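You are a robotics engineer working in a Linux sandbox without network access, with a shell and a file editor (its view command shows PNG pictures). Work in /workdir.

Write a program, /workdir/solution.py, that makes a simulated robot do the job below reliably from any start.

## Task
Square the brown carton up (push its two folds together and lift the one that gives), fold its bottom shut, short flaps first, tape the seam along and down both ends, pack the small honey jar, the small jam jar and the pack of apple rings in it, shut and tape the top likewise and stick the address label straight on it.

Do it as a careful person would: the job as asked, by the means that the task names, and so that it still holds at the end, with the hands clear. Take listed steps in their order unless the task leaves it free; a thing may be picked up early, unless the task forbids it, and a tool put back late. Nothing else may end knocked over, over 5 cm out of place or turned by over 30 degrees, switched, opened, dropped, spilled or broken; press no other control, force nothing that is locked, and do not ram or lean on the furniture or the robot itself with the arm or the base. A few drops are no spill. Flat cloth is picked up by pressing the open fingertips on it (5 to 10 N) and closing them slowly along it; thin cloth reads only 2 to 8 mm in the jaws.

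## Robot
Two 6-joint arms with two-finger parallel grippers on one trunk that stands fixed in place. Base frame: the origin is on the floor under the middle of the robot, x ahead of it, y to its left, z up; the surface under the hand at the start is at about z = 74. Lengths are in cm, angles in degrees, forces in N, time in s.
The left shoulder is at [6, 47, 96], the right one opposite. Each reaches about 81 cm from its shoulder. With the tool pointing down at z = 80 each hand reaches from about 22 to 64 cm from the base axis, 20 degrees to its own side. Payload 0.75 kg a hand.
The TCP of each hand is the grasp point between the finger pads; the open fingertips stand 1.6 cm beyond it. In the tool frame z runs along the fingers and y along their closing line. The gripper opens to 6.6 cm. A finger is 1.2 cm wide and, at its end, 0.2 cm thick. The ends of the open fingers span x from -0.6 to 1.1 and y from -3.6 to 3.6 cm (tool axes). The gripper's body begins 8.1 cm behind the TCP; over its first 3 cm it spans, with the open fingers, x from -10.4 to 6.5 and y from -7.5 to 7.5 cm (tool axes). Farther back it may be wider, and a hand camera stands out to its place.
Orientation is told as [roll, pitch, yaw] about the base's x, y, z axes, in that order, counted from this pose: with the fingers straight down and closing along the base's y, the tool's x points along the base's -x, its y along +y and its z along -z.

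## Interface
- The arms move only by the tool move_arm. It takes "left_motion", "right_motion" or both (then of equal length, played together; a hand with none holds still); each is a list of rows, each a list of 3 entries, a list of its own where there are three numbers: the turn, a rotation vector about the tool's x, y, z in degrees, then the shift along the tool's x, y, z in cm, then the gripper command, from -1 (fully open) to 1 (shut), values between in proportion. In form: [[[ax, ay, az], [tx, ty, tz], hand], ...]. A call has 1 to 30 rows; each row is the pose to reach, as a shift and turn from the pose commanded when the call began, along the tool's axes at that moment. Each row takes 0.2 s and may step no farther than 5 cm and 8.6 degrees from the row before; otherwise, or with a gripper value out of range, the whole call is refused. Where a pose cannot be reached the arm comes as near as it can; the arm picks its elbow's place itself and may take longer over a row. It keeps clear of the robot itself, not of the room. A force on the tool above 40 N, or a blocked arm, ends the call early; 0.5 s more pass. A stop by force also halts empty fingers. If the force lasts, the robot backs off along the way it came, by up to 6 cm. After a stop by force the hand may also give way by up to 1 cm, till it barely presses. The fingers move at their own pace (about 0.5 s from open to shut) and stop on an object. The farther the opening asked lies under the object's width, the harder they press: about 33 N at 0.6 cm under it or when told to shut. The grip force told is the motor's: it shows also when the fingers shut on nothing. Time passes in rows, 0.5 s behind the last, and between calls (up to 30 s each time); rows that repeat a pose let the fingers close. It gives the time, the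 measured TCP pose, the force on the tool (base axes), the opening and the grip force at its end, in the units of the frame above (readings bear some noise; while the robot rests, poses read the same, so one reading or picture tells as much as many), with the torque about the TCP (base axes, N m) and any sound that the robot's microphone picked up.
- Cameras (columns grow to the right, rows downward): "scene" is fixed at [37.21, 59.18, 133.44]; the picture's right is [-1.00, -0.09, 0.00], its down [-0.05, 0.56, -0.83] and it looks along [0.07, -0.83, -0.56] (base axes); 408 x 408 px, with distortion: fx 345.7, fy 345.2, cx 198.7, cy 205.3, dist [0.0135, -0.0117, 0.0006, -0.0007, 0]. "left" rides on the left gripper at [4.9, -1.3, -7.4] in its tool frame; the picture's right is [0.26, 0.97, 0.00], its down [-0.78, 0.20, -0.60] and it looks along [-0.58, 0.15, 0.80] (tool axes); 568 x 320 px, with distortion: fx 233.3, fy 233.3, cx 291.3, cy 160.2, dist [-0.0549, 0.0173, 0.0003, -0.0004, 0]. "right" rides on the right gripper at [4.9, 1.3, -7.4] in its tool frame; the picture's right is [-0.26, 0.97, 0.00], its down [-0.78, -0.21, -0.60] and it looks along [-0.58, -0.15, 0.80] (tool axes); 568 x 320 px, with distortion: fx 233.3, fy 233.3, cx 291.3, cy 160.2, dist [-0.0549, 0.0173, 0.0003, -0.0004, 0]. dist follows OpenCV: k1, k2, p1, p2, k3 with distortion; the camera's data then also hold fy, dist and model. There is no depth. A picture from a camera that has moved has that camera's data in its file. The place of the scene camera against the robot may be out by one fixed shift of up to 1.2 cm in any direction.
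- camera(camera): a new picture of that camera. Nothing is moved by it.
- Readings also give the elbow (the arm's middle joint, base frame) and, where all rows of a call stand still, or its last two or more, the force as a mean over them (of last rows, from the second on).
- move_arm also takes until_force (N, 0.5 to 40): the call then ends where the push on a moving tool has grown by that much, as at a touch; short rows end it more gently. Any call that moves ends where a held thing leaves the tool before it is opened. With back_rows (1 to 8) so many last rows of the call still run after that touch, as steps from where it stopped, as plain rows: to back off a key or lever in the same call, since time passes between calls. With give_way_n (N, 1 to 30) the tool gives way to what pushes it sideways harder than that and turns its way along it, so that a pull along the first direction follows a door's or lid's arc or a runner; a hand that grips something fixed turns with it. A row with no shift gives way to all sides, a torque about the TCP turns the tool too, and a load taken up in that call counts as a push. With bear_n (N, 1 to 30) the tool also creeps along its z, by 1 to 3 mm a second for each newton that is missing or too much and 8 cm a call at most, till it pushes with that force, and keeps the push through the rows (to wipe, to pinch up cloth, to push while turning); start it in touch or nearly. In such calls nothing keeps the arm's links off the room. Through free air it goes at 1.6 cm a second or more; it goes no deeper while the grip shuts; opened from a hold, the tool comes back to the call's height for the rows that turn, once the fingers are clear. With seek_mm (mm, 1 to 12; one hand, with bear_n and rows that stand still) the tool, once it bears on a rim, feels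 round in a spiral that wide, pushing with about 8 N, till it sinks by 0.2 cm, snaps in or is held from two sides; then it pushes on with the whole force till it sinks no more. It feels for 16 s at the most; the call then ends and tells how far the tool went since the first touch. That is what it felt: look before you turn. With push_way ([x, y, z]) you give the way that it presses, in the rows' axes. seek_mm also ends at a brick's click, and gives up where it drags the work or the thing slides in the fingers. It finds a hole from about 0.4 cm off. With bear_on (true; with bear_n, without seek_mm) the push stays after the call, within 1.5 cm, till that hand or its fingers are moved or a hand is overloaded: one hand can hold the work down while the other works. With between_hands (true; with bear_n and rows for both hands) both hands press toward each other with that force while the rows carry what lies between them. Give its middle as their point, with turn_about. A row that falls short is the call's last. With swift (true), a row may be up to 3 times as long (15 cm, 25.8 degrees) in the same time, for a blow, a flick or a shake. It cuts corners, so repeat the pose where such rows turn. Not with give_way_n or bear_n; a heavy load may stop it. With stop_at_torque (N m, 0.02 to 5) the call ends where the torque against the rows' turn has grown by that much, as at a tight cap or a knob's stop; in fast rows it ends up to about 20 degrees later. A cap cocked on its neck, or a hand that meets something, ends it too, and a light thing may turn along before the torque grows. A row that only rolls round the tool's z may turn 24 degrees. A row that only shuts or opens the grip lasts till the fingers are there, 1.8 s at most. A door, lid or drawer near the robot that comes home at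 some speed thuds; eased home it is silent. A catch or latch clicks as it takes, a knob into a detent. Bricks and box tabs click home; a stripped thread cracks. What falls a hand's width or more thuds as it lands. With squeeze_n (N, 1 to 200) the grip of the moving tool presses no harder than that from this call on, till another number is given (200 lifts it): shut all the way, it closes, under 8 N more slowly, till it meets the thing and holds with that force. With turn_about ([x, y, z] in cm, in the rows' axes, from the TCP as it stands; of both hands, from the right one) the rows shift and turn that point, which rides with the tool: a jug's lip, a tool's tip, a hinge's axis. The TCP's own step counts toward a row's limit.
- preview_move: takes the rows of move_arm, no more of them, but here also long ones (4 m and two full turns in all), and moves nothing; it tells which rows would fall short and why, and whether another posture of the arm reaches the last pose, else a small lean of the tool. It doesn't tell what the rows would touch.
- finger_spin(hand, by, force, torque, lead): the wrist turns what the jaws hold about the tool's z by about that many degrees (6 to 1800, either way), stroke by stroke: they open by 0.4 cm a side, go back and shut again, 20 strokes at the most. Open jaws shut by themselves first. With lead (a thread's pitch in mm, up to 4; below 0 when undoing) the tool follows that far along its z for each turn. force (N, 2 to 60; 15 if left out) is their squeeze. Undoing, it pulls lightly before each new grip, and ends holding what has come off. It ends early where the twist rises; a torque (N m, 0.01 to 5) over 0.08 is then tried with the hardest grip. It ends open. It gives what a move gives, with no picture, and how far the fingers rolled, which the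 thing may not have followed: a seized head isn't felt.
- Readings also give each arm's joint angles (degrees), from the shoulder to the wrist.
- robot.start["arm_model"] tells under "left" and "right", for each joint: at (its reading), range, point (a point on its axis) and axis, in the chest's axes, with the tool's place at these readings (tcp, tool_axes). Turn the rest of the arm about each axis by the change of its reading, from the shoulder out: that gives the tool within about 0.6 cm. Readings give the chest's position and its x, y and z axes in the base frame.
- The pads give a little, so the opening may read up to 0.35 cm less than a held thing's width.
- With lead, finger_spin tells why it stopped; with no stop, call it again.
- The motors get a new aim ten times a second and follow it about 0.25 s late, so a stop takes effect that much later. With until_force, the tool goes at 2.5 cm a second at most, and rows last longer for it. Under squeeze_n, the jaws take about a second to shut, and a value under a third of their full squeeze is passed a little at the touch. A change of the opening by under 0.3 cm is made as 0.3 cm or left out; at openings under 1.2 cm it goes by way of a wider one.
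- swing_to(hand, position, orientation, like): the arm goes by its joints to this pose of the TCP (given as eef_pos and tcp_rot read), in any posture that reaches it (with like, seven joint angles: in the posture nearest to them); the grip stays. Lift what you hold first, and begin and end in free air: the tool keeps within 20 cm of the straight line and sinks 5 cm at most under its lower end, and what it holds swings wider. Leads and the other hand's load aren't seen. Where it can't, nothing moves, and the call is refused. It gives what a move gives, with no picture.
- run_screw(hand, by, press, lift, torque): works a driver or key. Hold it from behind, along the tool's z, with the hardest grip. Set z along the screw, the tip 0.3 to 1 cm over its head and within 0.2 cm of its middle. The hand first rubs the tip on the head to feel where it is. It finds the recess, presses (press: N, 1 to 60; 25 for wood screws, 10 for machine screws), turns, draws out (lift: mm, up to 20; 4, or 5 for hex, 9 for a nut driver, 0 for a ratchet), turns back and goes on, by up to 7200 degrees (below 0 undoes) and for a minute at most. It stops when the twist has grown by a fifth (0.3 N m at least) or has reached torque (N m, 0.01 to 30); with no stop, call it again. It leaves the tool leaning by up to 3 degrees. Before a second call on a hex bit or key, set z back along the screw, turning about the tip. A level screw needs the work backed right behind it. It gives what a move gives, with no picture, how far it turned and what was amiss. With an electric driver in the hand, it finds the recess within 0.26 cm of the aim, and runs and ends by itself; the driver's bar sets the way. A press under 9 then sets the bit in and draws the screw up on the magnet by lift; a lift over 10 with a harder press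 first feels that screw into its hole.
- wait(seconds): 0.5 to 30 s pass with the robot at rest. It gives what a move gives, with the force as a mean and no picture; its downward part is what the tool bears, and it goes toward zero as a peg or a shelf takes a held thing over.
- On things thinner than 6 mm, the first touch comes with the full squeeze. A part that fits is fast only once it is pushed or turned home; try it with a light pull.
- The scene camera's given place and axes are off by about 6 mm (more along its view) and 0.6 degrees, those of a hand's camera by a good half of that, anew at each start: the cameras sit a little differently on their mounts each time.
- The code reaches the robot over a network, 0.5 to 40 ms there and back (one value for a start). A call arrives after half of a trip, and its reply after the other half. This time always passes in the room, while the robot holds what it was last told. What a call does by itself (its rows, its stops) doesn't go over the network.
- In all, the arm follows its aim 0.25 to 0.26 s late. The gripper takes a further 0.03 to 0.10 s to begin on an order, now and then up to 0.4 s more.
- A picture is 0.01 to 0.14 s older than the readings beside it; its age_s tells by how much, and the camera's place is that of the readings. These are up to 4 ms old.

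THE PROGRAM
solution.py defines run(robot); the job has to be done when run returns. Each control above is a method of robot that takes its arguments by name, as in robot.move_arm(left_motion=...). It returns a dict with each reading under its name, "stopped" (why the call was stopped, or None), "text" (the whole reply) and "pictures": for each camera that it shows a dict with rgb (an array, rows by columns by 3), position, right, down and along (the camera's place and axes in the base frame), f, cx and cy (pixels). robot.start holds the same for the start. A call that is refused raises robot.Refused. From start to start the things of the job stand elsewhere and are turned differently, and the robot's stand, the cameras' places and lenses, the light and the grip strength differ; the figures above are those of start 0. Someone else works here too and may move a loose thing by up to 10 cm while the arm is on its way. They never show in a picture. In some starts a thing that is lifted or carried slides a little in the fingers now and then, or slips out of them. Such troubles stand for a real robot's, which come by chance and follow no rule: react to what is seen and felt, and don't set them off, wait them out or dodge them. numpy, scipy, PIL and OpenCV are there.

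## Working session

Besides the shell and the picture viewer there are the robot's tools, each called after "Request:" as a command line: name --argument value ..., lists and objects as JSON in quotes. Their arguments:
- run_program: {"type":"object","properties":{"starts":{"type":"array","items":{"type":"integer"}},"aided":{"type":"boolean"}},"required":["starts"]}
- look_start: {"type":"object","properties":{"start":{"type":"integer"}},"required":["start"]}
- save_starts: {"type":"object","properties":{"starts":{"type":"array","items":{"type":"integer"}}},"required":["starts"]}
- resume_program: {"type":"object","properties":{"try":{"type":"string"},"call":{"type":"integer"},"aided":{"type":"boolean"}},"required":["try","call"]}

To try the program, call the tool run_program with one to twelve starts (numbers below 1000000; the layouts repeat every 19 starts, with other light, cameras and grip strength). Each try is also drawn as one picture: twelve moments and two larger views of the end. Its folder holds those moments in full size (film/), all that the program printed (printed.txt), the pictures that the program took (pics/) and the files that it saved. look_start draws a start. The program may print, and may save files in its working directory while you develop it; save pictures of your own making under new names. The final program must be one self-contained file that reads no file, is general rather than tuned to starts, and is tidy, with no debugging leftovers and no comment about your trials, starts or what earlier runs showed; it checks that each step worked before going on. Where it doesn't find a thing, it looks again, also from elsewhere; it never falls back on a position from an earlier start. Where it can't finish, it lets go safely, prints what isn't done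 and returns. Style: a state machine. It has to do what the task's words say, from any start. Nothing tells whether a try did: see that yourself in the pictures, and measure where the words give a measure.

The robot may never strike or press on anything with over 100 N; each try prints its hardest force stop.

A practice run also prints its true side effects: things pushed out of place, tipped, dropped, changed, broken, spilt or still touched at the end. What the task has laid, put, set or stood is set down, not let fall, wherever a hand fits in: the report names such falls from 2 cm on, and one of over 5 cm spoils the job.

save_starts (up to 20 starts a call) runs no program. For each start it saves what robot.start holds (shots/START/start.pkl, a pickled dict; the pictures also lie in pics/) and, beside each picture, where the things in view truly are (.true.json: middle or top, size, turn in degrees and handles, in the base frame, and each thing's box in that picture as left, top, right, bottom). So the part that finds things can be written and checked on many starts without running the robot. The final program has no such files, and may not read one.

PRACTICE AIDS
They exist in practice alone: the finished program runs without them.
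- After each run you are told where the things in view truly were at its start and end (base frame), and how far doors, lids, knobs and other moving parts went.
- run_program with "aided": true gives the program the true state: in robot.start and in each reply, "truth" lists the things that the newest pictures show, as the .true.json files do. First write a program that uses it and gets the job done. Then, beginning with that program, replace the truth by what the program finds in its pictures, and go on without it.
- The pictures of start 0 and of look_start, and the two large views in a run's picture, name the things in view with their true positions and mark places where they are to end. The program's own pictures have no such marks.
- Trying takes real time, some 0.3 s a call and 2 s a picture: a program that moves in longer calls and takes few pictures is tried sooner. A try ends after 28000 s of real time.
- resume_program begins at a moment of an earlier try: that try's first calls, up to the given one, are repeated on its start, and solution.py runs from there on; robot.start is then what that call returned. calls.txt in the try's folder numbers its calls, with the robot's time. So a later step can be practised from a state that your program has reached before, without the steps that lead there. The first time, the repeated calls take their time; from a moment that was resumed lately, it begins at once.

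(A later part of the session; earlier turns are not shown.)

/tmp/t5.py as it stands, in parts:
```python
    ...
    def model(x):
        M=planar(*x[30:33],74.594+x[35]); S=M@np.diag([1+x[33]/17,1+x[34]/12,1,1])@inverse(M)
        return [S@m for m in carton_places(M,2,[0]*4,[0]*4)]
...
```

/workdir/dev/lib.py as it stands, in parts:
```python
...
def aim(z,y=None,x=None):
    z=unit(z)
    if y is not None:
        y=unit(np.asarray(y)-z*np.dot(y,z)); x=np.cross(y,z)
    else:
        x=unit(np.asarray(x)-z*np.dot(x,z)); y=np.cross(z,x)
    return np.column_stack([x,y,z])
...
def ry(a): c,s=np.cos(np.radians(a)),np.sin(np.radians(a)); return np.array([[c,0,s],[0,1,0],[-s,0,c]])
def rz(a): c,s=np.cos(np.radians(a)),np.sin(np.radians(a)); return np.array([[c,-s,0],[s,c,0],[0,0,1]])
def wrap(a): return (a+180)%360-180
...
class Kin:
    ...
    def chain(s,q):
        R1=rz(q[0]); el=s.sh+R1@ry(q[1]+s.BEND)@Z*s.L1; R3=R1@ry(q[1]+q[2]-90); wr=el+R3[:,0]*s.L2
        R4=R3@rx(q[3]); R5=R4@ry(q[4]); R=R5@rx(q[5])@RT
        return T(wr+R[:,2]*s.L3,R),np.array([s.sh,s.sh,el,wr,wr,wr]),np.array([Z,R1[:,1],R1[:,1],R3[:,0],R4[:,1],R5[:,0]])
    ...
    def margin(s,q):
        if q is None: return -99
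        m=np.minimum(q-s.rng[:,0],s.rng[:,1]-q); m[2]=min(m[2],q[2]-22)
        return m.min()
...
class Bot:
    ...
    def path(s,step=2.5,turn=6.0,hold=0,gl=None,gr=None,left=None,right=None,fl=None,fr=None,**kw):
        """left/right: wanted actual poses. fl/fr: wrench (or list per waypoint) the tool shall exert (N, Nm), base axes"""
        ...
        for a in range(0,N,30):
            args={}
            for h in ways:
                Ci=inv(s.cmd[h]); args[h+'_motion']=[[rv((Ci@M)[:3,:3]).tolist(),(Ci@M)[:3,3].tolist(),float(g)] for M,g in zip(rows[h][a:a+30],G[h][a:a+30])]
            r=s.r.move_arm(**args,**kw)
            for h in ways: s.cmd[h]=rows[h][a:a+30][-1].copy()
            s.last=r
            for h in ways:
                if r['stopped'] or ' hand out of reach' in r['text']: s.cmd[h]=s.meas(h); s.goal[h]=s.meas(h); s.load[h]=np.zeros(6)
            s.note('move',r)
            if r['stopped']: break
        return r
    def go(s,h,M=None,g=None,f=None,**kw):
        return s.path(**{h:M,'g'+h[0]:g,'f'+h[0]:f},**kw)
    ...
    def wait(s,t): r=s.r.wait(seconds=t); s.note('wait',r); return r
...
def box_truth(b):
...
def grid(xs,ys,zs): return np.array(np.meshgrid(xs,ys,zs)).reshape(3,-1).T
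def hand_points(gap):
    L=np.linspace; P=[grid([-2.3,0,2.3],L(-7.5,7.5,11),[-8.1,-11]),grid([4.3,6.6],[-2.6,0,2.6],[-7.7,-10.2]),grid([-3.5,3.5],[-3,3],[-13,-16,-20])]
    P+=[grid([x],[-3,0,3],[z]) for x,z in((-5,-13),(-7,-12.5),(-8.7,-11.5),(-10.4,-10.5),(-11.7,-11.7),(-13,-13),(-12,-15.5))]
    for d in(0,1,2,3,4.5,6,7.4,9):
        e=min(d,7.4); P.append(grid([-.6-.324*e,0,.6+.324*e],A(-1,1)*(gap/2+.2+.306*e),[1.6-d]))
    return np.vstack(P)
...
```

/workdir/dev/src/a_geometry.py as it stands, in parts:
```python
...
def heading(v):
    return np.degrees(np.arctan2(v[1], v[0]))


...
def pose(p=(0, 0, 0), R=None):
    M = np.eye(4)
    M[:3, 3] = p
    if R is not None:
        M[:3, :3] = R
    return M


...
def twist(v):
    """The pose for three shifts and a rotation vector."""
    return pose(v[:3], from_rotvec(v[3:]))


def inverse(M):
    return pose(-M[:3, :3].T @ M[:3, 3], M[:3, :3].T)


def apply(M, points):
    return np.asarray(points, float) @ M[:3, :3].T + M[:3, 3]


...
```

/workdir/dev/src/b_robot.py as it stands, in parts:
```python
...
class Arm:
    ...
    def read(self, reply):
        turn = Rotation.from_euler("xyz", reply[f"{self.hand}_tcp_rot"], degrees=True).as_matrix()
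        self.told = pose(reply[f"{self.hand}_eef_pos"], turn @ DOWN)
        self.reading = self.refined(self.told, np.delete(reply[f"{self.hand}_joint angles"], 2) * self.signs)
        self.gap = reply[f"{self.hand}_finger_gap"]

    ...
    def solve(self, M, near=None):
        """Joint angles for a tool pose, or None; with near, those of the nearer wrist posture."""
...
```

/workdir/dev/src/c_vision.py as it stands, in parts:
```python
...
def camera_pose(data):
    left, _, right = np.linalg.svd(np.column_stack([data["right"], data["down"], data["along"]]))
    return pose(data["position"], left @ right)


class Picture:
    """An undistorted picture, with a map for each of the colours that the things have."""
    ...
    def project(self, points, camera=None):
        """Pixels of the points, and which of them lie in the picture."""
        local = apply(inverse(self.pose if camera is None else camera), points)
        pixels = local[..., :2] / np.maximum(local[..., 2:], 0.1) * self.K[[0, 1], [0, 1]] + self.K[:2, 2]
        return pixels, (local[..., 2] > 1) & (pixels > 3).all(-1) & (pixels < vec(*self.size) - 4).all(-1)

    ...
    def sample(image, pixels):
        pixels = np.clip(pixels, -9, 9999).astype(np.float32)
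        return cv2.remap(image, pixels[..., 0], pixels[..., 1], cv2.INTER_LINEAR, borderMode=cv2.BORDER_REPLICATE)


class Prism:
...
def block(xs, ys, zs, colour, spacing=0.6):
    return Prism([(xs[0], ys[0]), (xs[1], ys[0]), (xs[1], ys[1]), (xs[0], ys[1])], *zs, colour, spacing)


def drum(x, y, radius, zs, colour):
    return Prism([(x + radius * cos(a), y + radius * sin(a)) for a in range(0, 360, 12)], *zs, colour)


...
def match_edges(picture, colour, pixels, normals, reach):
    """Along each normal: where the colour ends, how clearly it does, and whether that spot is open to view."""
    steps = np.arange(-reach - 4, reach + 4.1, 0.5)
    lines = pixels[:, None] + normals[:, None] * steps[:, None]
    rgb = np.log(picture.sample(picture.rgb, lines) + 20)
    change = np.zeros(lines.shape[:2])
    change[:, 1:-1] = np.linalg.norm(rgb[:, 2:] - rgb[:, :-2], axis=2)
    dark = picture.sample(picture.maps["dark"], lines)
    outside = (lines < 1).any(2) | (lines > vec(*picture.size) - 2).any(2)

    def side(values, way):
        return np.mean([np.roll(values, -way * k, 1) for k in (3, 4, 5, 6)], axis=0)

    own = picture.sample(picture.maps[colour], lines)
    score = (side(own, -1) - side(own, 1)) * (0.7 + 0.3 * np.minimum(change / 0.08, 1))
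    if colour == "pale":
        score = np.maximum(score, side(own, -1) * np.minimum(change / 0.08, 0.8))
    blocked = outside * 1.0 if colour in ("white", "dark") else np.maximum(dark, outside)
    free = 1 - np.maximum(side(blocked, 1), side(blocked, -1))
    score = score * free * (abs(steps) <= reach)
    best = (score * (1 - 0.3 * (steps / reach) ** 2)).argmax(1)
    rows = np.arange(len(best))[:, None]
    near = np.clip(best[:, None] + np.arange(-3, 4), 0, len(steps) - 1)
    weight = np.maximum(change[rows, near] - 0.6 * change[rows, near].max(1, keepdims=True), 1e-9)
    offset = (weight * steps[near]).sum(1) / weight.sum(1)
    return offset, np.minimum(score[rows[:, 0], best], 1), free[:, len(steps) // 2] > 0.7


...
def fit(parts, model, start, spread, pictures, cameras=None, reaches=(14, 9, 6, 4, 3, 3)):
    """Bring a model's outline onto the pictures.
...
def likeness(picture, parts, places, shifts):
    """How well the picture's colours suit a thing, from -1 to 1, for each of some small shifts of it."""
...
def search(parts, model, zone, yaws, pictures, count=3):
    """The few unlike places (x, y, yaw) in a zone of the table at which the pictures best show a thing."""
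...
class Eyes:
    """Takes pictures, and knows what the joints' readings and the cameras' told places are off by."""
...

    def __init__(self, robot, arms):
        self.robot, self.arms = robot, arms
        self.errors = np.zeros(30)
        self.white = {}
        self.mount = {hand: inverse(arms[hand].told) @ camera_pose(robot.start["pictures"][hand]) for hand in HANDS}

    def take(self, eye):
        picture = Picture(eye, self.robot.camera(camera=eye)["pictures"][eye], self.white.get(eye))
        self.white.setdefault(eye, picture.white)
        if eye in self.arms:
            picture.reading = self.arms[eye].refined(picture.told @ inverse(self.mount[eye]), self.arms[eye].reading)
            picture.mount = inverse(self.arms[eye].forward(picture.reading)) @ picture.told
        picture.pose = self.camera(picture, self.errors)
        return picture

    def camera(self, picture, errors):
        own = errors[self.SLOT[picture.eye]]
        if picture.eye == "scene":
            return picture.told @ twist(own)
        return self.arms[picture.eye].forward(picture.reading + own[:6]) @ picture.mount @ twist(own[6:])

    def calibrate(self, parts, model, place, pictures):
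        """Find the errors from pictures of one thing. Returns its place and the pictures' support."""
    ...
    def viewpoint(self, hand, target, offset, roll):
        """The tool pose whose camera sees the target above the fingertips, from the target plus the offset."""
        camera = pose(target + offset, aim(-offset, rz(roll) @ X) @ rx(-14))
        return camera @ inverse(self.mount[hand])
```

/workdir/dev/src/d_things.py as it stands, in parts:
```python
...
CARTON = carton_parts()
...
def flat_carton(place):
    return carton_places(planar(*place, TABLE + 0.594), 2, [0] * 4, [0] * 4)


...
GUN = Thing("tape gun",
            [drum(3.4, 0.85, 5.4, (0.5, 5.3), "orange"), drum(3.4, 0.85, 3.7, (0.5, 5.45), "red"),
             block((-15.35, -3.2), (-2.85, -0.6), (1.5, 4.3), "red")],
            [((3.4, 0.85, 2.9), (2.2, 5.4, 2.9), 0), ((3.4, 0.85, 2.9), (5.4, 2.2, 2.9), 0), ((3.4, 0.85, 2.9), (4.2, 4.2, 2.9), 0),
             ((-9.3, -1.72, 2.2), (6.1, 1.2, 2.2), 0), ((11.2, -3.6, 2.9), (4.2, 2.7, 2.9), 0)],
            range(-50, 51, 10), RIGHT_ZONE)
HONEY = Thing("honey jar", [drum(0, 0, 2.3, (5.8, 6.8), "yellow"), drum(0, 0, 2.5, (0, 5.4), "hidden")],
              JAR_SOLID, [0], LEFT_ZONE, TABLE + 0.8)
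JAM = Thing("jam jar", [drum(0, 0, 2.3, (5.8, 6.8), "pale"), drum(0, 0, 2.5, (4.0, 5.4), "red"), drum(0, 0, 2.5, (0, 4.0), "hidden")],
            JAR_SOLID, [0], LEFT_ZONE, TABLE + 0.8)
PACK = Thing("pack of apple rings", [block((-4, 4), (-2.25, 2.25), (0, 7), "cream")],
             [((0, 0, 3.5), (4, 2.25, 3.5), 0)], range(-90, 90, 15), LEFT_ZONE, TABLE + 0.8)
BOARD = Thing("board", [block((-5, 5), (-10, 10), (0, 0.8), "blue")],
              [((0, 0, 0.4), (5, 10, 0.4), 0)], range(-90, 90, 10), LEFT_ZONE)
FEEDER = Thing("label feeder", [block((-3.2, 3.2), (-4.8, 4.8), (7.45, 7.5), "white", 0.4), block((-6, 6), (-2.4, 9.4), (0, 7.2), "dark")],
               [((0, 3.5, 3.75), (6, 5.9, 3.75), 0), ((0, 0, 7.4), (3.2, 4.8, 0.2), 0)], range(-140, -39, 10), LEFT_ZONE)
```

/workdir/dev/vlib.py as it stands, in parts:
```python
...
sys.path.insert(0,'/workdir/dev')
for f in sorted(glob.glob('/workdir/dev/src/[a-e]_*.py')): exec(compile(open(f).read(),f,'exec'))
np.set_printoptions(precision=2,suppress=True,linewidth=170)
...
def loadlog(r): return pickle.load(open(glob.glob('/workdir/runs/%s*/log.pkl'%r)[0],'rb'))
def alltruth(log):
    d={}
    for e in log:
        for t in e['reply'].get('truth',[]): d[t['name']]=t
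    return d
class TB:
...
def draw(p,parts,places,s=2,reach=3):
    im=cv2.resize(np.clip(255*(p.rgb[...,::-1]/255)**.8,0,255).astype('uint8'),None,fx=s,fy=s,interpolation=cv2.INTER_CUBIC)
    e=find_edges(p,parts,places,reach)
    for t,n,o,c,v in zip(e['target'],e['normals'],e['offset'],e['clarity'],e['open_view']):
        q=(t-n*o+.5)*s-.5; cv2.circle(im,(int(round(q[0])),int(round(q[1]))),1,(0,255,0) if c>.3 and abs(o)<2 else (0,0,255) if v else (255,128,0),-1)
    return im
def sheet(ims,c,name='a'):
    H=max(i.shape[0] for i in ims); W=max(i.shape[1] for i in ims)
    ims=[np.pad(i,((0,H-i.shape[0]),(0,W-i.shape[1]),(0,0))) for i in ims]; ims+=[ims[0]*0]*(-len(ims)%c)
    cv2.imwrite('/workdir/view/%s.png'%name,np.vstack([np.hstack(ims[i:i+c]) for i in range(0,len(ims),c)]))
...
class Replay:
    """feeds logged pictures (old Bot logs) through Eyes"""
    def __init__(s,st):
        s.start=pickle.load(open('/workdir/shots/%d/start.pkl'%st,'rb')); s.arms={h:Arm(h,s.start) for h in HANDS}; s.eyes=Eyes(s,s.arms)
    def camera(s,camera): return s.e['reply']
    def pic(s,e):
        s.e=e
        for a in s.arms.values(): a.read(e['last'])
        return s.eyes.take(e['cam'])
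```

```bash
cd /workdir/dev; cat > /tmp/t8.py <<'E'
exec(open('/workdir/dev/vlib.py').read())
for st in(18,):
    log=loadlog('053_start%d'%st); tr=alltruth(log); B,th=L.box_truth(TB(tr)); true=vec(B[0,3],B[1,3],heading(B[:3,0]))
    R=Replay(st); P=[]
    for i,e in enumerate(log):
        if e['kind']=='pic' and (e['cam']!='scene' or not P):
            p=R.pic(e); P.append(p); p.prev=log[i-1]['kind']; p.age=e['reply']['pictures'][e['cam']]['age_s']
            if p.eye!='scene': p.d=p.reading-R.arms[p.eye].reading; p.pw=[x for x in log[:i] if x['kind']!='pic'][-2:]
    y,sup=R.eyes.calibrate(CARTON,flat_carton,true,P); pl=flat_carton(y)
    for p in P[1:]:
        c=p.pose.copy(); x,sd,s=fit(CARTON,lambda x:pl,np.zeros(3),[2]*3,[p],lambda x:[c@twist(np.r_[0,0,0,x])],(8,5,4,3))
        k=p.eye+'_joint angles'; mv=np.array(p.pw[1]['last'][k])-p.pw[0]['last'][k]
        if np.abs(x).max()>.25 or abs(p.d).max()>.15: print(p.eye[0],p.prev,p.age,p.reading.round(),'res',x,s[0],'d',abs(p.d).max().round(2),'mv',np.delete(mv,2).round(1) if p.prev=='wait' else '')
E
python3 /tmp/t8.py
```

```text
l wait 0.095 [-41.  17.  96. 121. -33.  89.] res [ 0.04  0.09 -0.36] [100 100] d 0.25 mv [ 0.   0.  -0.1 -0.2  0.   0. ]
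l wait 0.114 [-58.  26.  80. -16.  36. -90.] res [ 0.15 -0.05  0.05] [88 89] d 0.27 mv [ 0.1  0.  -0.1  0.   0.   0.1]
l wait 0.094 [ -36.   32.   76.  -48.   43. -143.] res [-0.01 -0.01  0.16] [104 104] d 0.37 mv [-0.1  0.   0.   0.4  0.   0. ]
l wait 0.096 [ -70.   49.   32. -151.  -76.  -52.] res [ 0.02 -0.2  -0.03] [153 153] d 0.54 mv [ 0.   0.5 -0.8  0.1 -0.5 -0.2]
l move 0.112 [ -71.   48.   32. -145.  -75.  -58.] res [-0.19 -0.51  0.1 ] [118 147] d 0.36 mv 
l wait 0.11 [ -56.   42.   42.   -4.   63. -155.] res [-0.1  -0.07  0.11] [90 97] d 0.24 mv [-0.1 -0.1  0.  -0.1  0.2  0.2]
l wait 0.103 [-35.  34.  77. -61.  51. -86.] res [-0.16  0.02  0.08] [69 75] d 0.37 mv [-0.1 -0.1  0.2  0.3  0.   0.2]
l move 0.119 [ -35.   33.   70.  -52.   56. -100.] res [ 0.05 -0.17  0.29] [ 79 107] d 0.27 mv 
l wait 0.112 [-74.  38.  53.  15.  74. -50.] res [-0.01 -0.07 -0.01] [114 101] d 0.26 mv [ 0.   0.1 -0.1 -0.2  0.   0. ]
l wait 0.089 [ -65.   33.   61.    8.   51. -148.] res [-0.07 -0.03  0.09] [105 107] d 0.28 mv [ 0.  -0.1  0.1  0.  -0.1  0.1]
l wait 0.117 [-68.  37.  51.  25.  79.  52.] res [ 0.06  0.1  -0.22] [137 138] d 0.56 mv [ 0.   0.1 -0.2  0.   0.1  0. ]
l wait 0.095 [-48.  33.  56. 153. -65.  90.] res [-0.08  0.07  0.04] [121 121] d 0.32 mv [0. 0. 0. 0. 0. 0.]
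l move 0.111 [-46.  36.  43. 150. -77.  86.] res [-0.05 -0.29 -0.08] [173 168] d 0.37 mv 
l wait 0.101 [-40.  42.  48. -16.  72. 103.] res [-0.1   0.1  -0.06] [ 97 102] d 0.2 mv [ 0.   0.  -0.1  0.1  0.   0. ]
l wait 0.096 [ -48.   44.   45.  -25.   63. -112.] res [-0.08  0.02  0.03] [77 77] d 0.39 mv [0.  0.  0.  0.  0.  0.1]
l wait 0.103 [-53.  27.  72. 158. -46.  84.] res [ 0.12 -0.02 -0.02] [105  92] d 0.25 mv [0. 0. 0. 0. 0. 0.]
l move 0.092 [ -41.   14.   96.  -48.   31. -141.] res [ 0.07 -0.03 -0.49] [104 110] d 0.35 mv 
r wait 0.12 [30. 25. 64. 20. 87. 86.] res [-0.1  -0.06  0.03] [85 86] d 0.19 mv [ 0.   0.1 -0.3  0.1 -0.1  0. ]
r wait 0.09 [ 40.   5.  88.  -1.  62. 164.] res [ 0.04 -0.05 -0.01] [104 104] d 0.26 mv [ 0.  -0.2  0.3  0.  -0.2  0.1]
r wait 0.097 [  27.   23.   72. -156.  -81.  -95.] res [-0.11 -0.01  0.09] [84 85] d 0.23 mv [0.  0.1 0.  0.  0.  0. ]
r wait 0.105 [ 34.   8.  98.  16.  53. 111.] res [-0.09  0.01  0.01] [83 82] d 0.18 mv [ 0.  -0.1  0.1  0.1  0.   0. ]
r move 0.121 [ 37.   5.  96.   9.  56. 115.] res [ 0.13 -1.03  0.36] [86 92] d 0.18 mv 
r wait 0.108 [ 33.  18.  77.  15.  72. 111.] res [-0.14 -0.02  0.04] [93 92] d 0.28 mv [-0.1  0.1 -0.2  0.1  0.2  0. ]
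r wait 0.099 [39.  7. 86. 13. 76. 70.] res [-0.02  0.13 -0.27] [127 110] d 0.19 mv [ 0.1 -0.1  0.2  0.   0.  -0.1]
r wait 0.12 [ 50.   7.  98. 156. -54.  35.] res [0.01 0.1  0.09] [114 114] d 0.21 mv [0. 0. 0. 0. 0. 0.]
r wait 0.118 [  18.   12.   98. -146.  -56.  -54.] res [-0.02  0.04  0.  ] [89 97] d 0.22 mv [-0.1 -0.1 -0.1  0.   0.   0. ]
r move 0.1 [  17.    5.  101. -144.  -51.  -55.] res [-0.51  0.14 -0.4 ] [ 99 109] d 0.26 mv 
r wait 0.108 [  45.   19.   62.  -14.   84. -156.] res [0.02 0.07 0.06] [126 125] d 0.25 mv [ 0.   0.  -0.1  0.1  0.1  0. ]
r wait 0.095 [  5.  -1. 111.  48.  59. 104.] res [ 0.03 -0.01 -0.03] [125 127] d 0.31 mv [ 0.   0.   0.1  0.  -0.1  0.1]
r wait 0.092 [ 35.  26.  65.   3.  98. -18.] res [0.03 0.02 0.03] [97 97] d 0.22 mv [-0.1  0.1 -0.1  0.2  0.   0. ]
r move 0.108 [ 34.  29.  56.   6. 107. -15.] res [-0.05 -0.08 -0.17] [ 92 101] d 0.16 mv 
r wait 0.09 [ 23.  11.  80.  25.  75. 110.] res [-0.03 -0.02  0.06] [94 94] d 0.19 mv [0.  0.  0.1 0.  0.  0. ]
r wait 0.09 [ 34.  34.  46.   6. 113. -10.] res [-0.02  0.11  0.05] [106 103] d 0.24 mv [ 0.   0.2 -0.3  0.   0.2 -0.1]
r wait 0.096 [  58.   26.   76.  -33.   81. -100.] res [-0.07 -0.06  0.06] [95 97] d 0.22 mv [ 0.  -0.1  0.1 -0.1 -0.1  0. ]
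r wait 0.118 [  57.   22.   84.  -32.   74. -101.] res [ 0.01 -0.05  0.05] [94 93] d 0.19 mv [-0.1  0.   0.1  0.1 -0.1  0. ]
r move 0.11 [ 58.  20.  81. -36.  79. -96.] res [-0.52  0.52  0.01] [ 92 111] d 0.17 mv 
```

```bash
cd /workdir/dev; cat >> vlib.py <<'E'
TRUE={'tape gun':'red tape gun','honey jar':'small honey jar','jam jar':'small jam jar','pack of apple rings':'pack of apple rings','board':'farm goods board','label feeder':'address label'}
def true_place(th,tr):
    t=tr.get(TRUE[th.name])
    return None if t is None else vec(*t['centre'][:2],t['yaw'],74 if th is FEEDER else t['foot_top_z'][0])
def load053(st):
    log=loadlog('053_start%d'%st); tr=alltruth(log); B,th=L.box_truth(TB(tr)); true=vec(B[0,3],B[1,3],heading(B[:3,0]))
    R=Replay(st); P=[R.pic(e) for i,e in enumerate(log) if e['kind']=='pic' and (e.get('tag')=='all' or log[i-1]['kind']=='wait')]
    y,sup=R.eyes.calibrate(CARTON,flat_carton,true,P)
    return R,P,tr,y,true
E
cat > /tmp/t9.py <<'E'
exec(open('/workdir/dev/vlib.py').read())
ims=[]
for st in(18,5,13):
    R,P,tr,y,true=load053(st); print(st,y-true,R.eyes.errors.round(1))
    for th in(GUN,HONEY,JAM,PACK,BOARD,FEEDER):
        t=true_place(th,tr); x,sd,sup=fit(th.parts,th.model,t+(-.5,-.2,0,0),(1,1,3,.5),P,None,(6,4,3,3))
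        print('  ',th.name,x-t,sd,sup.sum(0))
        if st==5:
            p=P[np.argmax(sup[:,1])]; im=draw(p,th.parts,th.model(x),4); c=p.project(vec(*x[:2],78))[0]*4
            ims.append(cv2.getRectSubPix(im,(520,420),tuple(map(float,c))))
sheet(ims,3)
E
python3 /tmp/t9.py
```

```text
18 [-0.25 -0.06  0.07] [-1.4  0.  -0.1  3.2 -0.6 -2.8  0.   0.3  0.6 -0.3  0.2  0.   0.5  0.2 -0.2 -1.5  1.  -0.2  0.2 -0.   0.3  0.1 -0.  -0.1  0.9  0.7 -1.3  0.   0.2 -0.5]
   tape gun [ 0.17 -0.2   0.44 -0.01] [0.02 0.03 0.15 0.03] [1759 2189]
   honey jar [-0.28  0.15  0.01 -0.19] [0.08 0.12 2.96 0.13] [68 71]
   jam jar [-0.23  0.08  0.07 -0.23] [0.03 0.07 2.87 0.09] [239 285]
   pack of apple rings [-0.32  0.06 -0.36 -0.2 ] [0.04 0.06 0.62 0.11] [204 516]
   board [-0.35  0.2  -0.23 -0.13] [0.03 0.03 0.14 0.05] [ 691 1051]
   label feeder [-0.42 -0.    1.32  0.11] [0.04 0.04 0.22 0.05] [1542 2811]
5 [-0.67 -0.51 -0.27] [ 0.8  0.1  0.  -3.2  0.8  5.6  0.2  0.  -0.8 -0.3  0.1  0.2 -0.9  0.   0.1  0.7  2.2 -2.   0.2 -0.1  0.3 -0.1  0.1  0.  -0.2  0.4 -0.6 -0.5 -0.1  0.4]
   tape gun [-0.55 -0.51 -0.31  0.14] [0.02 0.04 0.2  0.03] [1850 2029]
   honey jar [-0.41 -0.25 -0.09 -0.29] [0.04 0.1  2.84 0.08] [216 228]
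   jam jar [-0.43 -0.39 -0.09 -0.19] [0.04 0.1  2.83 0.07] [242 293]
   pack of apple rings [-0.63  0.12 -0.51 -0.42] [0.14 0.44 2.58 0.2 ] [ 42 164]
   board [-0.37 -0.16 -0.44 -0.12] [0.03 0.02 0.18 0.04] [ 667 1036]
   label feeder [-0.38 -0.23  0.48 -0.  ] [0.05 0.03 0.3  0.03] [1277 2412]
13 [-0.58 -0.07 -0.4 ] [-0.8  0.3 -0.   2.1  0.5 -0.1  0.   0.  -1.4 -0.1  0.3  0.2  0.6  0.5 -0.5 -1.4  1.7  0.   0.1 -0.2 -0.  -0.1  0.1  0.   0.1 -0.3 -1.2  0.4  0.4 -0.4]
   tape gun [-0.4   0.02  0.89  0.12] [0.02 0.02 0.12 0.03] [1947 2080]
   honey jar [-0.26  0.08 -0.08 -0.15] [0.06 0.13 2.95 0.09] [114 120]
   jam jar [-0.34  0.02  0.07 -0.01] [0.04 0.07 2.86 0.06] [315 376]
   pack of apple rings [-0.32  0.23 -0.49 -0.12] [0.03 0.04 0.42 0.06] [415 790]
   board [-0.31  0.19 -0.28 -0.  ] [0.02 0.03 0.19 0.05] [ 618 1088]
   label feeder [-0.47 -0.03  0.43 -0.02] [0.04 0.03 0.22 0.04] [1489 4037]
```

View /workdir/view/a.png

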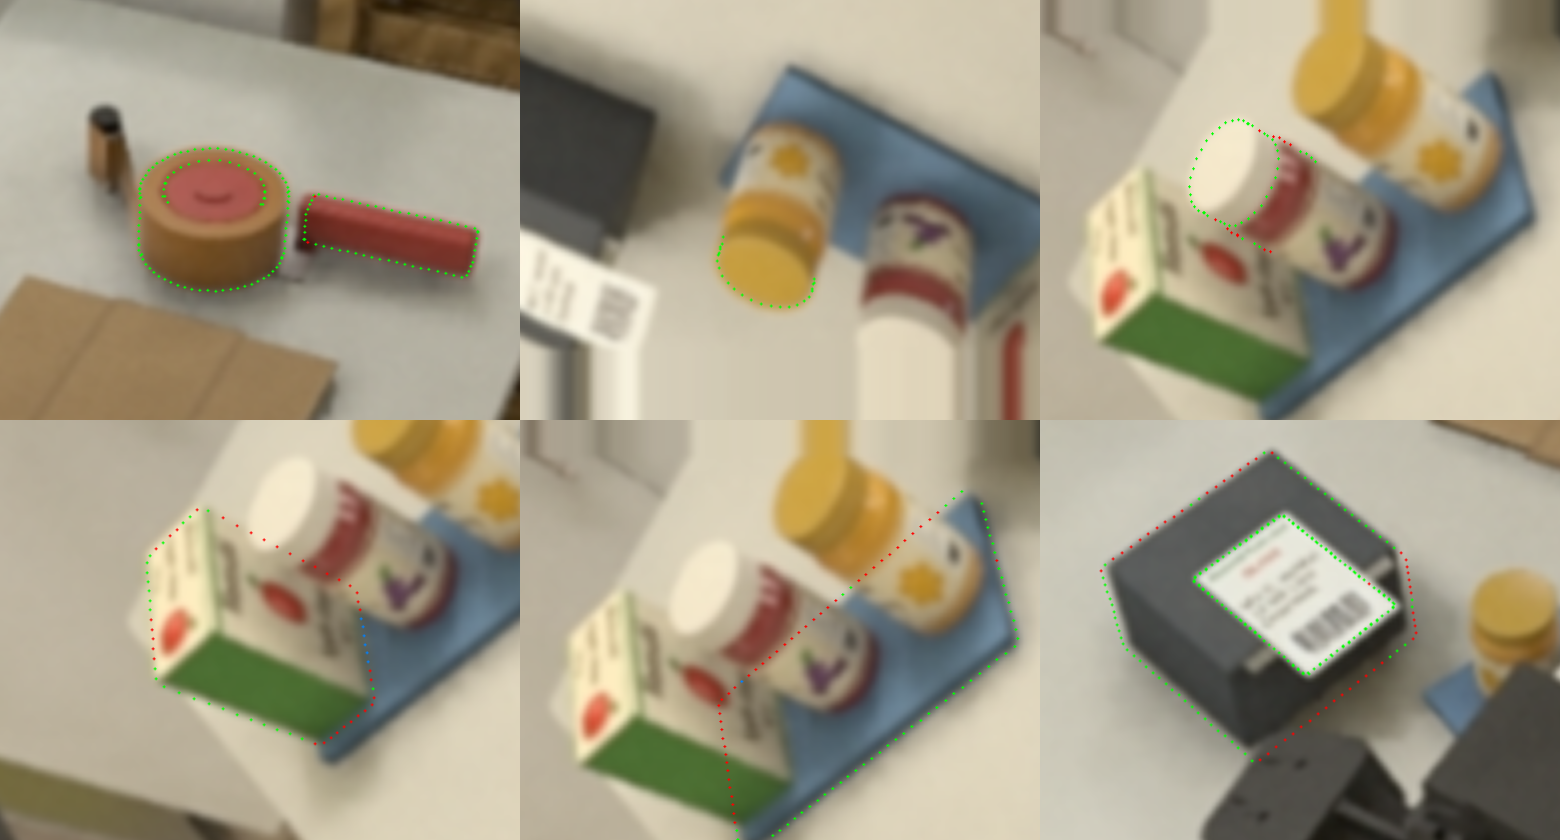

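```bash
cd /workdir/dev
python3 - <<'E'
p='/workdir/dev/src/c_vision.py'; s=open(p).read()
s=s.replace('''    if colour == "pale":
''','''    if colour in ("pale", "cream"):
''').replace('''score = np.maximum(score, side(own, -1) * np.minimum(change / 0.08, 0.8))''','''light = picture.sample(np.maximum(picture.maps["pale"], picture.maps[colour]), lines)
        score = np.maximum(score, side(light, -1) * np.minimum(change / 0.08, 0.8))''')
s=s.replace('''    def __init__(self, robot, arms):
        self.robot, self.arms = robot, arms
''','''    def __init__(self, rig):
        self.rig, self.arms = rig, rig.arms
''').replace('''inverse(arms[hand].told) @ camera_pose(robot.start["pictures"][hand]) for hand in HANDS}''','''inverse(rig.arms[hand].told) @ camera_pose(rig.robot.start["pictures"][hand]) for hand in HANDS}''')
s=s.replace('''        picture = Picture(eye, self.robot.camera(camera=eye)["pictures"][eye], self.white.get(eye))
''','''        if eye in self.arms:
            self.rig.wait(0.5)
        picture = Picture(eye, self.rig.robot.camera(camera=eye)["pictures"][eye], self.white.get(eye))
''')
open(p,'w').write(s)
p='/workdir/dev/src/d_things.py'; s=open(p).read()
s=s.replace('''[block((-4, 4), (-2.25, 2.25), (0, 7), "cream")]''','''[block((-3.95, 3.95), (-2.25, 2.25), (0, 7), "cream", 0.4)]
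             + [block(ends, (-2.24, 2.24), (0, 6.99), "green", 0.4) for ends in ((-4, -3.9), (3.9, 4))]''')
s=s.replace('''drum(0, 0, 2.3, (5.8, 6.8), "pale"), drum(0, 0, 2.5, (4.0, 5.4), "red"), drum(0, 0, 2.5, (0, 4.0), "hidden")''','''drum(0, 0, 2.3, (5.5, 6.8), "pale"), drum(0, 0, 2.4, (4.1, 5.2), "red"), drum(0, 0, 2.45, (0, 4.1), "hidden")''')
s=s.replace('drum(0, 0, 2.3, (5.8, 6.8), "yellow"), drum(0, 0, 2.5, (0, 5.4), "hidden")','drum(0, 0, 2.3, (5.5, 6.8), "yellow"), drum(0, 0, 2.45, (0, 5.2), "hidden")')
open(p,'w').write(s)
p='/workdir/dev/vlib.py'; s=open(p).read()
s=s.replace("s.eyes=Eyes(s,s.arms)","s.robot=s; s.eyes=Eyes(s)").replace("    def camera(s,camera): return s.e['reply']","    def camera(s,camera): return s.e['reply']\n    def wait(s,t): pass")
s=s.replace("[a-e]_*.py","[a-y]_*.py")
open(p,'w').write(s)
E
cat > src/f_job.py <<'E'
# ---------------------------------------------------------------- the job

FURNITURE = [(pose((40, 0, TABLE - 10)), vec(60, 100, 10), 0),  # the table
             (pose((-10, 0, 60)), vec(25, 70, 23.5), 0),  # the robot's base
             (pose((86, -12, 80)), vec(18, 32, 24), 0)]  # the placard behind the work
WORK_ZONE = vec(40, -16, 82)


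def supported(support, least=25):
    """Whether enough of an outline was found where the model puts it."""
    found, open_view = np.sum(support, axis=0)
    return found >= least and found >= 0.55 * open_view


class Job:
    """The state machine. Each state is a method that returns the name of the next one."""

    def __init__(self, robot):
        self.rig = Rig(robot)
        self.arms = self.rig.arms
        self.eyes = Eyes(self.rig)
        self.places = {}
        self.flat = None
        self.carton_solids = []
        self.perches = {}

    def run(self):
        state = "survey"
        while state != "done":
            state = self.step(state)

    def step(self, state):
        return getattr(self, state)()

    # ------------------------------------------------------------ getting about

    def solids(self, without=()):
        return [solid for thing in THINGS if thing.name in self.places and thing not in without
                for solid in thing.solids(self.places[thing.name])]

    def travel(self, hand, way):
        other = self.arms[HANDS[hand == "left"]]
        M, joints, _ = other.chain(other.q)
        fore = pose((joints[2] + joints[3]) / 2, aim(joints[3] - joints[2], Z + X))
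        body = [(M @ pose((-3, 0, -14)), vec(10, 7.5, 6.5), 1), (M @ pose((0, 0, -3)), vec(2, 4, 4.6), 1), (fore, vec(0, 0, 15), 5)]
        self.rig.travel(hand, way, FURNITURE + self.solids() + self.carton_solids + body)

    def open_air(self, hand, M, floor=93):
        """Whether a pose is easy to take and well above everything on the table."""
        arm = self.arms[hand]
        q, points = arm.solve(M), apply(M, hand_points())
        return arm.margin(q) > 8 and q[4] > 20 and points[:, 2].min() > floor and 16 < points[:, 0].min() and points[:, 0].max() < 60

    def choose_perches(self, scene):
        """For each idle hand a pose from which it sees the work without hiding it from the scene camera."""
        zone = cv2.convexHull(scene.project(grid([26, 56], [-38, 0], [TABLE, 91]))[0].astype(np.float32))
        for hand, ys in (("left", (36, 44, 52)), ("right", (-28, -34))):
            arm, options = self.arms[hand], []
            for offset in grid([-20, -10, 0, 10], ys, [22, 30, 38, 46]):
                for roll in heading(offset) + vec(40, 90, 140):
                    M = self.eyes.viewpoint(hand, WORK_ZONE, offset, roll)
                    if self.open_air(hand, M, 98):
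                        q = arm.solve(M)
                        pixels = scene.project(np.vstack([arm.body(q), np.linspace(arm.shoulder, arm.chain(q)[1][2], 12)]))[0]
                        inside = vec(*(cv2.pointPolygonTest(zone, (float(u), float(v)), True) for u, v in pixels))
                        options.append((np.maximum(inside + 12, 0).mean() + np.linalg.norm(offset) / 20 + abs(q[[3, 5]]).sum() / 300, M))
            self.perches[hand] = min(options, key=lambda option: option[0])[1]

    def park(self, *hands):
        for hand in hands:
            self.travel(hand, [self.perches[hand]])
            if self.arms[hand].jaws != OPEN:
                self.rig.go(hand, jaws=OPEN, hold=1)

    def views(self, hand, target, count, reach=(34, 44), seed=0):
        """Pictures of a target from postures that differ as much as they can."""
        arm, chance, options = self.arms[hand], np.random.default_rng(seed), []
        for _ in range(900):
            offset = rz(chance.uniform(0, 360)) @ ry(chance.uniform(0, 45)) @ Z * chance.uniform(*reach)
            M = self.eyes.viewpoint(hand, target, offset, chance.uniform(0, 360))
            if self.open_air(hand, M):
                options.append((M, arm.solve(M) * (2, 1, 1, 1, 1.5, 0.4)))
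        chosen = options[:1]
        while 0 < len(chosen) < count:
            chosen.append(max(options, key=lambda option: min(np.linalg.norm(option[1] - q) for _, q in chosen)))
        pictures = []
        for M, _ in sorted(chosen, key=lambda option: option[1][5]):
            self.travel(hand, [M])
            pictures.append(self.eyes.take(hand))
        return pictures

    # ------------------------------------------------------------ finding things

    def find_flat(self, pictures):
        """The place of the flat carton, or None."""
        options = [fit(CARTON, flat_carton, place, (3, 3, 8), pictures, reaches=(22, 14, 9, 6, 4, 3))
                   for place in search(CARTON, flat_carton, ((30, 66), (-40, 10)), range(-150, -29, 10), pictures)]
        place, _, support = max(options, key=lambda option: option[2][:, 0].sum())
        return place if supported(support, 50) else None

    def refine(self, thing, place, pictures, spread=(1.5, 1.5, 10, 0.4), reaches=(9, 6, 4, 3, 3)):
        """The thing's place near the given one, and how well the pictures support it (0 if they do not)."""
        place, _, support = fit(thing.parts, thing.model, place, spread, pictures, reaches=reaches)
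        alike = np.mean([likeness(picture, thing.parts, thing.model(place), np.zeros((1, 3))) for picture in pictures])
        return place, max(alike, 0) * support[:, 0].sum()

    def find(self, thing, pictures, zone):
        options = [self.refine(thing, np.r_[place, thing.foot], pictures) for place in search(thing.parts, thing.model, zone, thing.yaws, pictures)]
        return max(options, key=lambda option: option[1])

    # ------------------------------------------------------------ the states

    def survey(self):
        self.choose_perches(self.eyes.take("scene"))
        self.park(*HANDS)
        scene = self.eyes.take("scene")
        place = self.find_flat([scene])
        pictures = [scene]
        for hand in HANDS:
            pictures += self.views(hand, vec(*place[:2], TABLE), 8)
            self.park(hand)
        self.flat, support = self.eyes.calibrate(CARTON, flat_carton, place, pictures)
        for hand, target, things in (("right", vec(45, -42, 77), [GUN]), ("left", vec(46, 12, 78), [FEEDER, BOARD, PACK, HONEY, JAM])):
            pictures = [self.eyes.take("scene")] + self.views(hand, target, 3, (32, 38))
            for thing in things:
                self.places[thing.name], quality = self.find(thing, pictures, thing.zone)
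            self.park(hand)
        return "done"


def run(robot):
    Job(robot).run()
E
echo 'THINGS = (GUN, FEEDER, BOARD, HONEY, JAM, PACK)' >> src/d_things.py; printf '\n\n' >> src/d_things.py; printf '\n\n' >> src/c_vision.py
cat > build.py <<'E'
"""build.py [--final] [stop=STATE] [resume=RUN:STATE[:k]] [key=value ...]"""
import sys,glob,pickle
s=''.join(open(f).read().rstrip('\n')+'\n\n\n' for f in sorted(glob.glob('/workdir/dev/src/*.py'))).rstrip('\n')+'\n'
if '--final' not in sys.argv:
    o=dict(a.split('=',1) for a in sys.argv[1:])
    if 'resume' in o:
        r=o['resume'].split(':'); f=sorted(glob.glob('/workdir/runs/%s/snap_*_%s.pkl'%(r[0],r[1])))[int(r[2]) if len(r)>2 else 0]
        o['resume']=f; print('resume',r[0],'call',int(f.split('snap_')[1].split('_')[0]))
    s+='\n\nOPTIONS=%r\n'%o+open('/workdir/dev/harness.py').read()
open('/workdir/solution.py','w').write(s); compile(s,'solution.py','exec')
E
cat > harness.py <<'E'
import pickle,sys,time,copy,traceback,warnings; warnings.simplefilter('ignore')
sys.path.insert(0,'/workdir/dev')
import lib as L
np.set_printoptions(precision=1,suppress=True,linewidth=170)
class Proxy:
    def __init__(s,robot,n=0):
        s.r=robot; s.start=robot.start; s.Refused=robot.Refused; s.n=n; s.log=[]; s.truth=robot.start.get('truth',[]); s.seen={}; s.last=robot.start; s.state=''
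    def __getattr__(s,name):
        def f(**k):
            s.n+=1
            try: r=getattr(s.r,name)(**k)
            except s.Refused as e: print('  !!',s.n,name,'refused',str(e)[:150]); raise
            if 'clock' in r: s.last=r
            if 'truth' in r:
                s.truth=r['truth']
                if name=='camera': s.seen.update({t['name']:t for t in s.truth})
            fr=sys._getframe(1); who=[]
            while fr:
                if isinstance(fr.f_locals.get('self'),Job): who.append('%s:%d'%(fr.f_code.co_name,fr.f_lineno))
                fr=fr.f_back
            e=dict(kind='pic' if name=='camera' else name,n=s.n,reply={a:b for a,b in r.items() if a!='text'},last={a:b for a,b in s.last.items() if a not in('text','pictures','truth')},who=who,state=s.state,cam=k.get('camera'))
            if name=='camera': cv2.imwrite('p%03d_%s_%s.jpg'%(s.n,k['camera'],s.state),r['pictures'][k['camera']]['rgb'][...,::-1],[1,93])
            e['goal']={h:a.goal for h,a in s.job.arms.items()}; e['load']={h:a.load for h,a in s.job.arms.items()}
            s.log.append(e)
            x=[l for l in r.get('text','').split('\n') if l.startswith(('stopped','heard')) or 'out of reach' in l]
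            if x: print('  !!',s.n,who[0] if who else '',' | '.join(x)[:130])
            return r
        return f
def snapshot(job):
    return dict(job={k:v for k,v in vars(job).items() if k not in('rig','arms','eyes')},arms={h:vars(a) for h,a in job.arms.items()},eyes={k:v for k,v in vars(job.eyes).items() if k not in('rig','arms')},seen=job.rig.robot.seen)
exec(open('/workdir/dev/report.py').read())
def run(robot):
    snap=pickle.load(open(OPTIONS['resume'],'rb')) if 'resume' in OPTIONS else None
    px=Proxy(robot,snap['n'] if snap else 0); state='survey'
    if snap: px.start=snap['start']; px.seen=snap['seen']
    job=px.job=Job(px)
    if snap:
        vars(job).update(snap['job']); vars(job.eyes).update(snap['eyes']); state=OPTIONS.get('goto',snap['state']); px.last=snap['last']
        for h,a in job.arms.items(): vars(a).update(snap['arms'][h])
    try:
        while state not in('done',OPTIONS.get('stop')):
            pickle.dump(dict(snapshot(job),n=px.n,state=state,start=px.start,last=px.last),open('snap_%04d_%s.pkl'%(px.n,state),'wb'))
            px.state=state; t0=time.process_time(); new=job.step(state)
            try: report(job,px,state,new)
            except Exception: traceback.print_exc(file=sys.stdout)
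            state=new
        pickle.dump(dict(snapshot(job),n=px.n,state=state,start=px.start,last=px.last),open('snap_%04d_%s.pkl'%(px.n,state),'wb'))
    except Exception as e:
        print('CRASH',px.n,state,repr(e)[:200],[(x.name,x.lineno) for x in traceback.extract_tb(e.__traceback__)][-5:])
    finally: pickle.dump(px.log,open('log.pkl','wb'))
E
cat > report.py <<'E'
TRUE={'tape gun':'red tape gun','honey jar':'small honey jar','jam jar':'small jam jar','pack of apple rings':'pack of apple rings','board':'farm goods board','label feeder':'address label'}
def report(job,px,state,new):
    s='%d %s>%s t%.0f'%(px.n,state,new,px.last['clock'])
    if state=='survey' and px.seen:
        B,_=L.box_truth(type('T',(),dict(truth=list(px.seen.values())))); s+=' flat%s'%(job.flat-(B[0,3],B[1,3],heading(B[:3,0])))
        for n,p in job.places.items():
            t=px.seen.get(TRUE[n])
            if t: s+=' %s%s'%(n.split()[0],vec(*(p[:2]-t['centre'][:2]),0 if 'jar' in n else wrap(p[2]-t['yaw'],180)))
    print(s)
E
python3 build.py; cat > /tmp/t10.py <<'E'
exec(open('/workdir/dev/vlib.py').read())
class Fk:
    Refused=KeyError
    def __init__(s,st): s.start=pickle.load(open('/workdir/shots/%d/start.pkl'%st,'rb'))
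for st in range(19):
    j=Job(Fk(st)); t0=time.time(); p=Picture('scene',j.rig.robot.start['pictures']['scene']); j.choose_perches(p)
    print(st,p.pose[:3,3].round(),*[(j.perches[h][:3,3].round(),j.arms[h].solve(j.perches[h]).round()) for h in HANDS],'%.1f'%(time.time()-t0))
E
python3 /tmp/t10.py | sed 's/array//g'
```

```text
0 [ 37.  59. 133.] (([ 41.,  16., 120.]), ([-21.,  17.,  56., -57.,  97., -60.])) (([ 41., -39., 105.]), ([-12.,  13.,  95.,  53., 104.,  13.])) 0.1
1 [ 15. -66. 152.] (([ 41.,  14., 105.]), ([-20.,  17.,  94., -72.,  78., -28.])) (([ 47., -46., 113.]), ([-21.,  17.,  75.,  59., 107.,  94.])) 0.1
2 [  16. -110.  169.] (([ 41.,  14., 105.]), ([-20.,  17.,  94., -72.,  78., -27.])) (([ 48., -41., 120.]), ([-13.,  16.,  56.,  54., 111., 112.])) 0.1
3 [ 35. -90. 185.] (([ 41.,  14., 105.]), ([-20.,  17.,  94., -72.,  78., -28.])) (([ 31., -45., 112.]), ([-38., -18., 119.,  61., 105.,  55.])) 0.1
4 [-14.  47. 180.] (([ 41.,  14., 105.]), ([-20.,  17.,  94., -72.,  78., -27.])) (([ 41., -39., 105.]), ([-12.,  13.,  95.,  53., 105.,  13.])) 0.1
5 [ 14.  71. 177.] (([ 49.,  23., 113.]), ([ -7.,  24.,  70., -72.,  94., -70.])) (([ 41., -39., 105.]), ([-12.,  13.,  95.,  53., 105.,  13.])) 0.1
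6 [ 28.  72. 141.] (([ 41.,  16., 120.]), ([-21.,  17.,  56., -57.,  97., -60.])) (([ 41., -39., 105.]), ([-12.,  13.,  95.,  52., 105.,  13.])) 0.1
7 [ 31.  54. 144.] (([ 49.,  30., 113.]), ([  3.,  22.,  75., -75., 101., -65.])) (([ 41., -39., 105.]), ([-12.,  14.,  95.,  53., 105.,  13.])) 0.1
8 [ 15.  79. 165.] (([ 49.,  30., 113.]), ([  3.,  22.,  75., -75., 101., -65.])) (([ 41., -39., 105.]), ([-12.,  13.,  95.,  53., 105.,  13.])) 0.1
9 [ 38.  55. 139.] (([ 31.,  16., 120.]), ([ -34.,  -21.,  104.,  -46.,   52., -111.])) (([ 41., -39., 105.]), ([-12.,  13.,  95.,  53., 105.,  13.])) 0.1
10 [ 49.  72. 142.] (([ 31.,  16., 120.]), ([ -35.,  -21.,  104.,  -46.,   52., -111.])) (([ 41., -39., 105.]), ([-12.,  13.,  95.,  52., 105.,  13.])) 0.1
11 [ -5. -84. 169.] (([ 41.,  14., 105.]), ([-20.,  17.,  94., -72.,  78., -28.])) (([ 40., -41., 120.]), ([-16.,   0.,  80.,  55., 109.,  74.])) 0.1
12 [ 41.  45. 168.] (([ 41.,  22., 106.]), ([-10.,  13., 102., -75.,  87., -21.])) (([ 41., -39., 105.]), ([-12.,  13.,  95.,  53., 104.,  13.])) 0.1
13 [ -9.  37. 160.] (([ 41.,  14., 106.]), ([-20.,  16.,  94., -72.,  78., -28.])) (([ 41., -39., 105.]), ([-12.,  13.,  95.,  53., 104.,  13.])) 0.1
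14 [ 26. -57. 157.] (([ 41.,  14., 105.]), ([-20.,  17.,  94., -72.,  77., -28.])) (([ 48., -46., 120.]), ([-21.,  18.,  54.,  60., 115., 110.])) 0.1
15 [ 30. -74. 137.] (([ 41.,  14., 105.]), ([-20.,  17.,  94., -72.,  78., -27.])) (([ 48., -41., 120.]), ([-13.,  16.,  56.,  55., 111., 112.])) 0.1
16 [ 15. -78. 141.] (([ 41.,  14., 105.]), ([-20.,  17.,  94., -72.,  78., -28.])) (([ 40., -41., 120.]), ([-16.,  -0.,  80.,  55., 109.,  74.])) 0.1
17 [ 12. -79. 139.] (([ 41.,  14., 105.]), ([-20.,  17.,  94., -72.,  78., -28.])) (([ 40., -41., 120.]), ([-17.,  -0.,  80.,  55., 109.,  74.])) 0.1
18 [ 40. -61. 148.] (([ 41.,  14., 105.]), ([-20.,  17.,  94., -72.,  77., -28.])) (([ 31., -46., 120.]), ([-38., -19., 102.,  61., 112.,  70.])) 0.1
```

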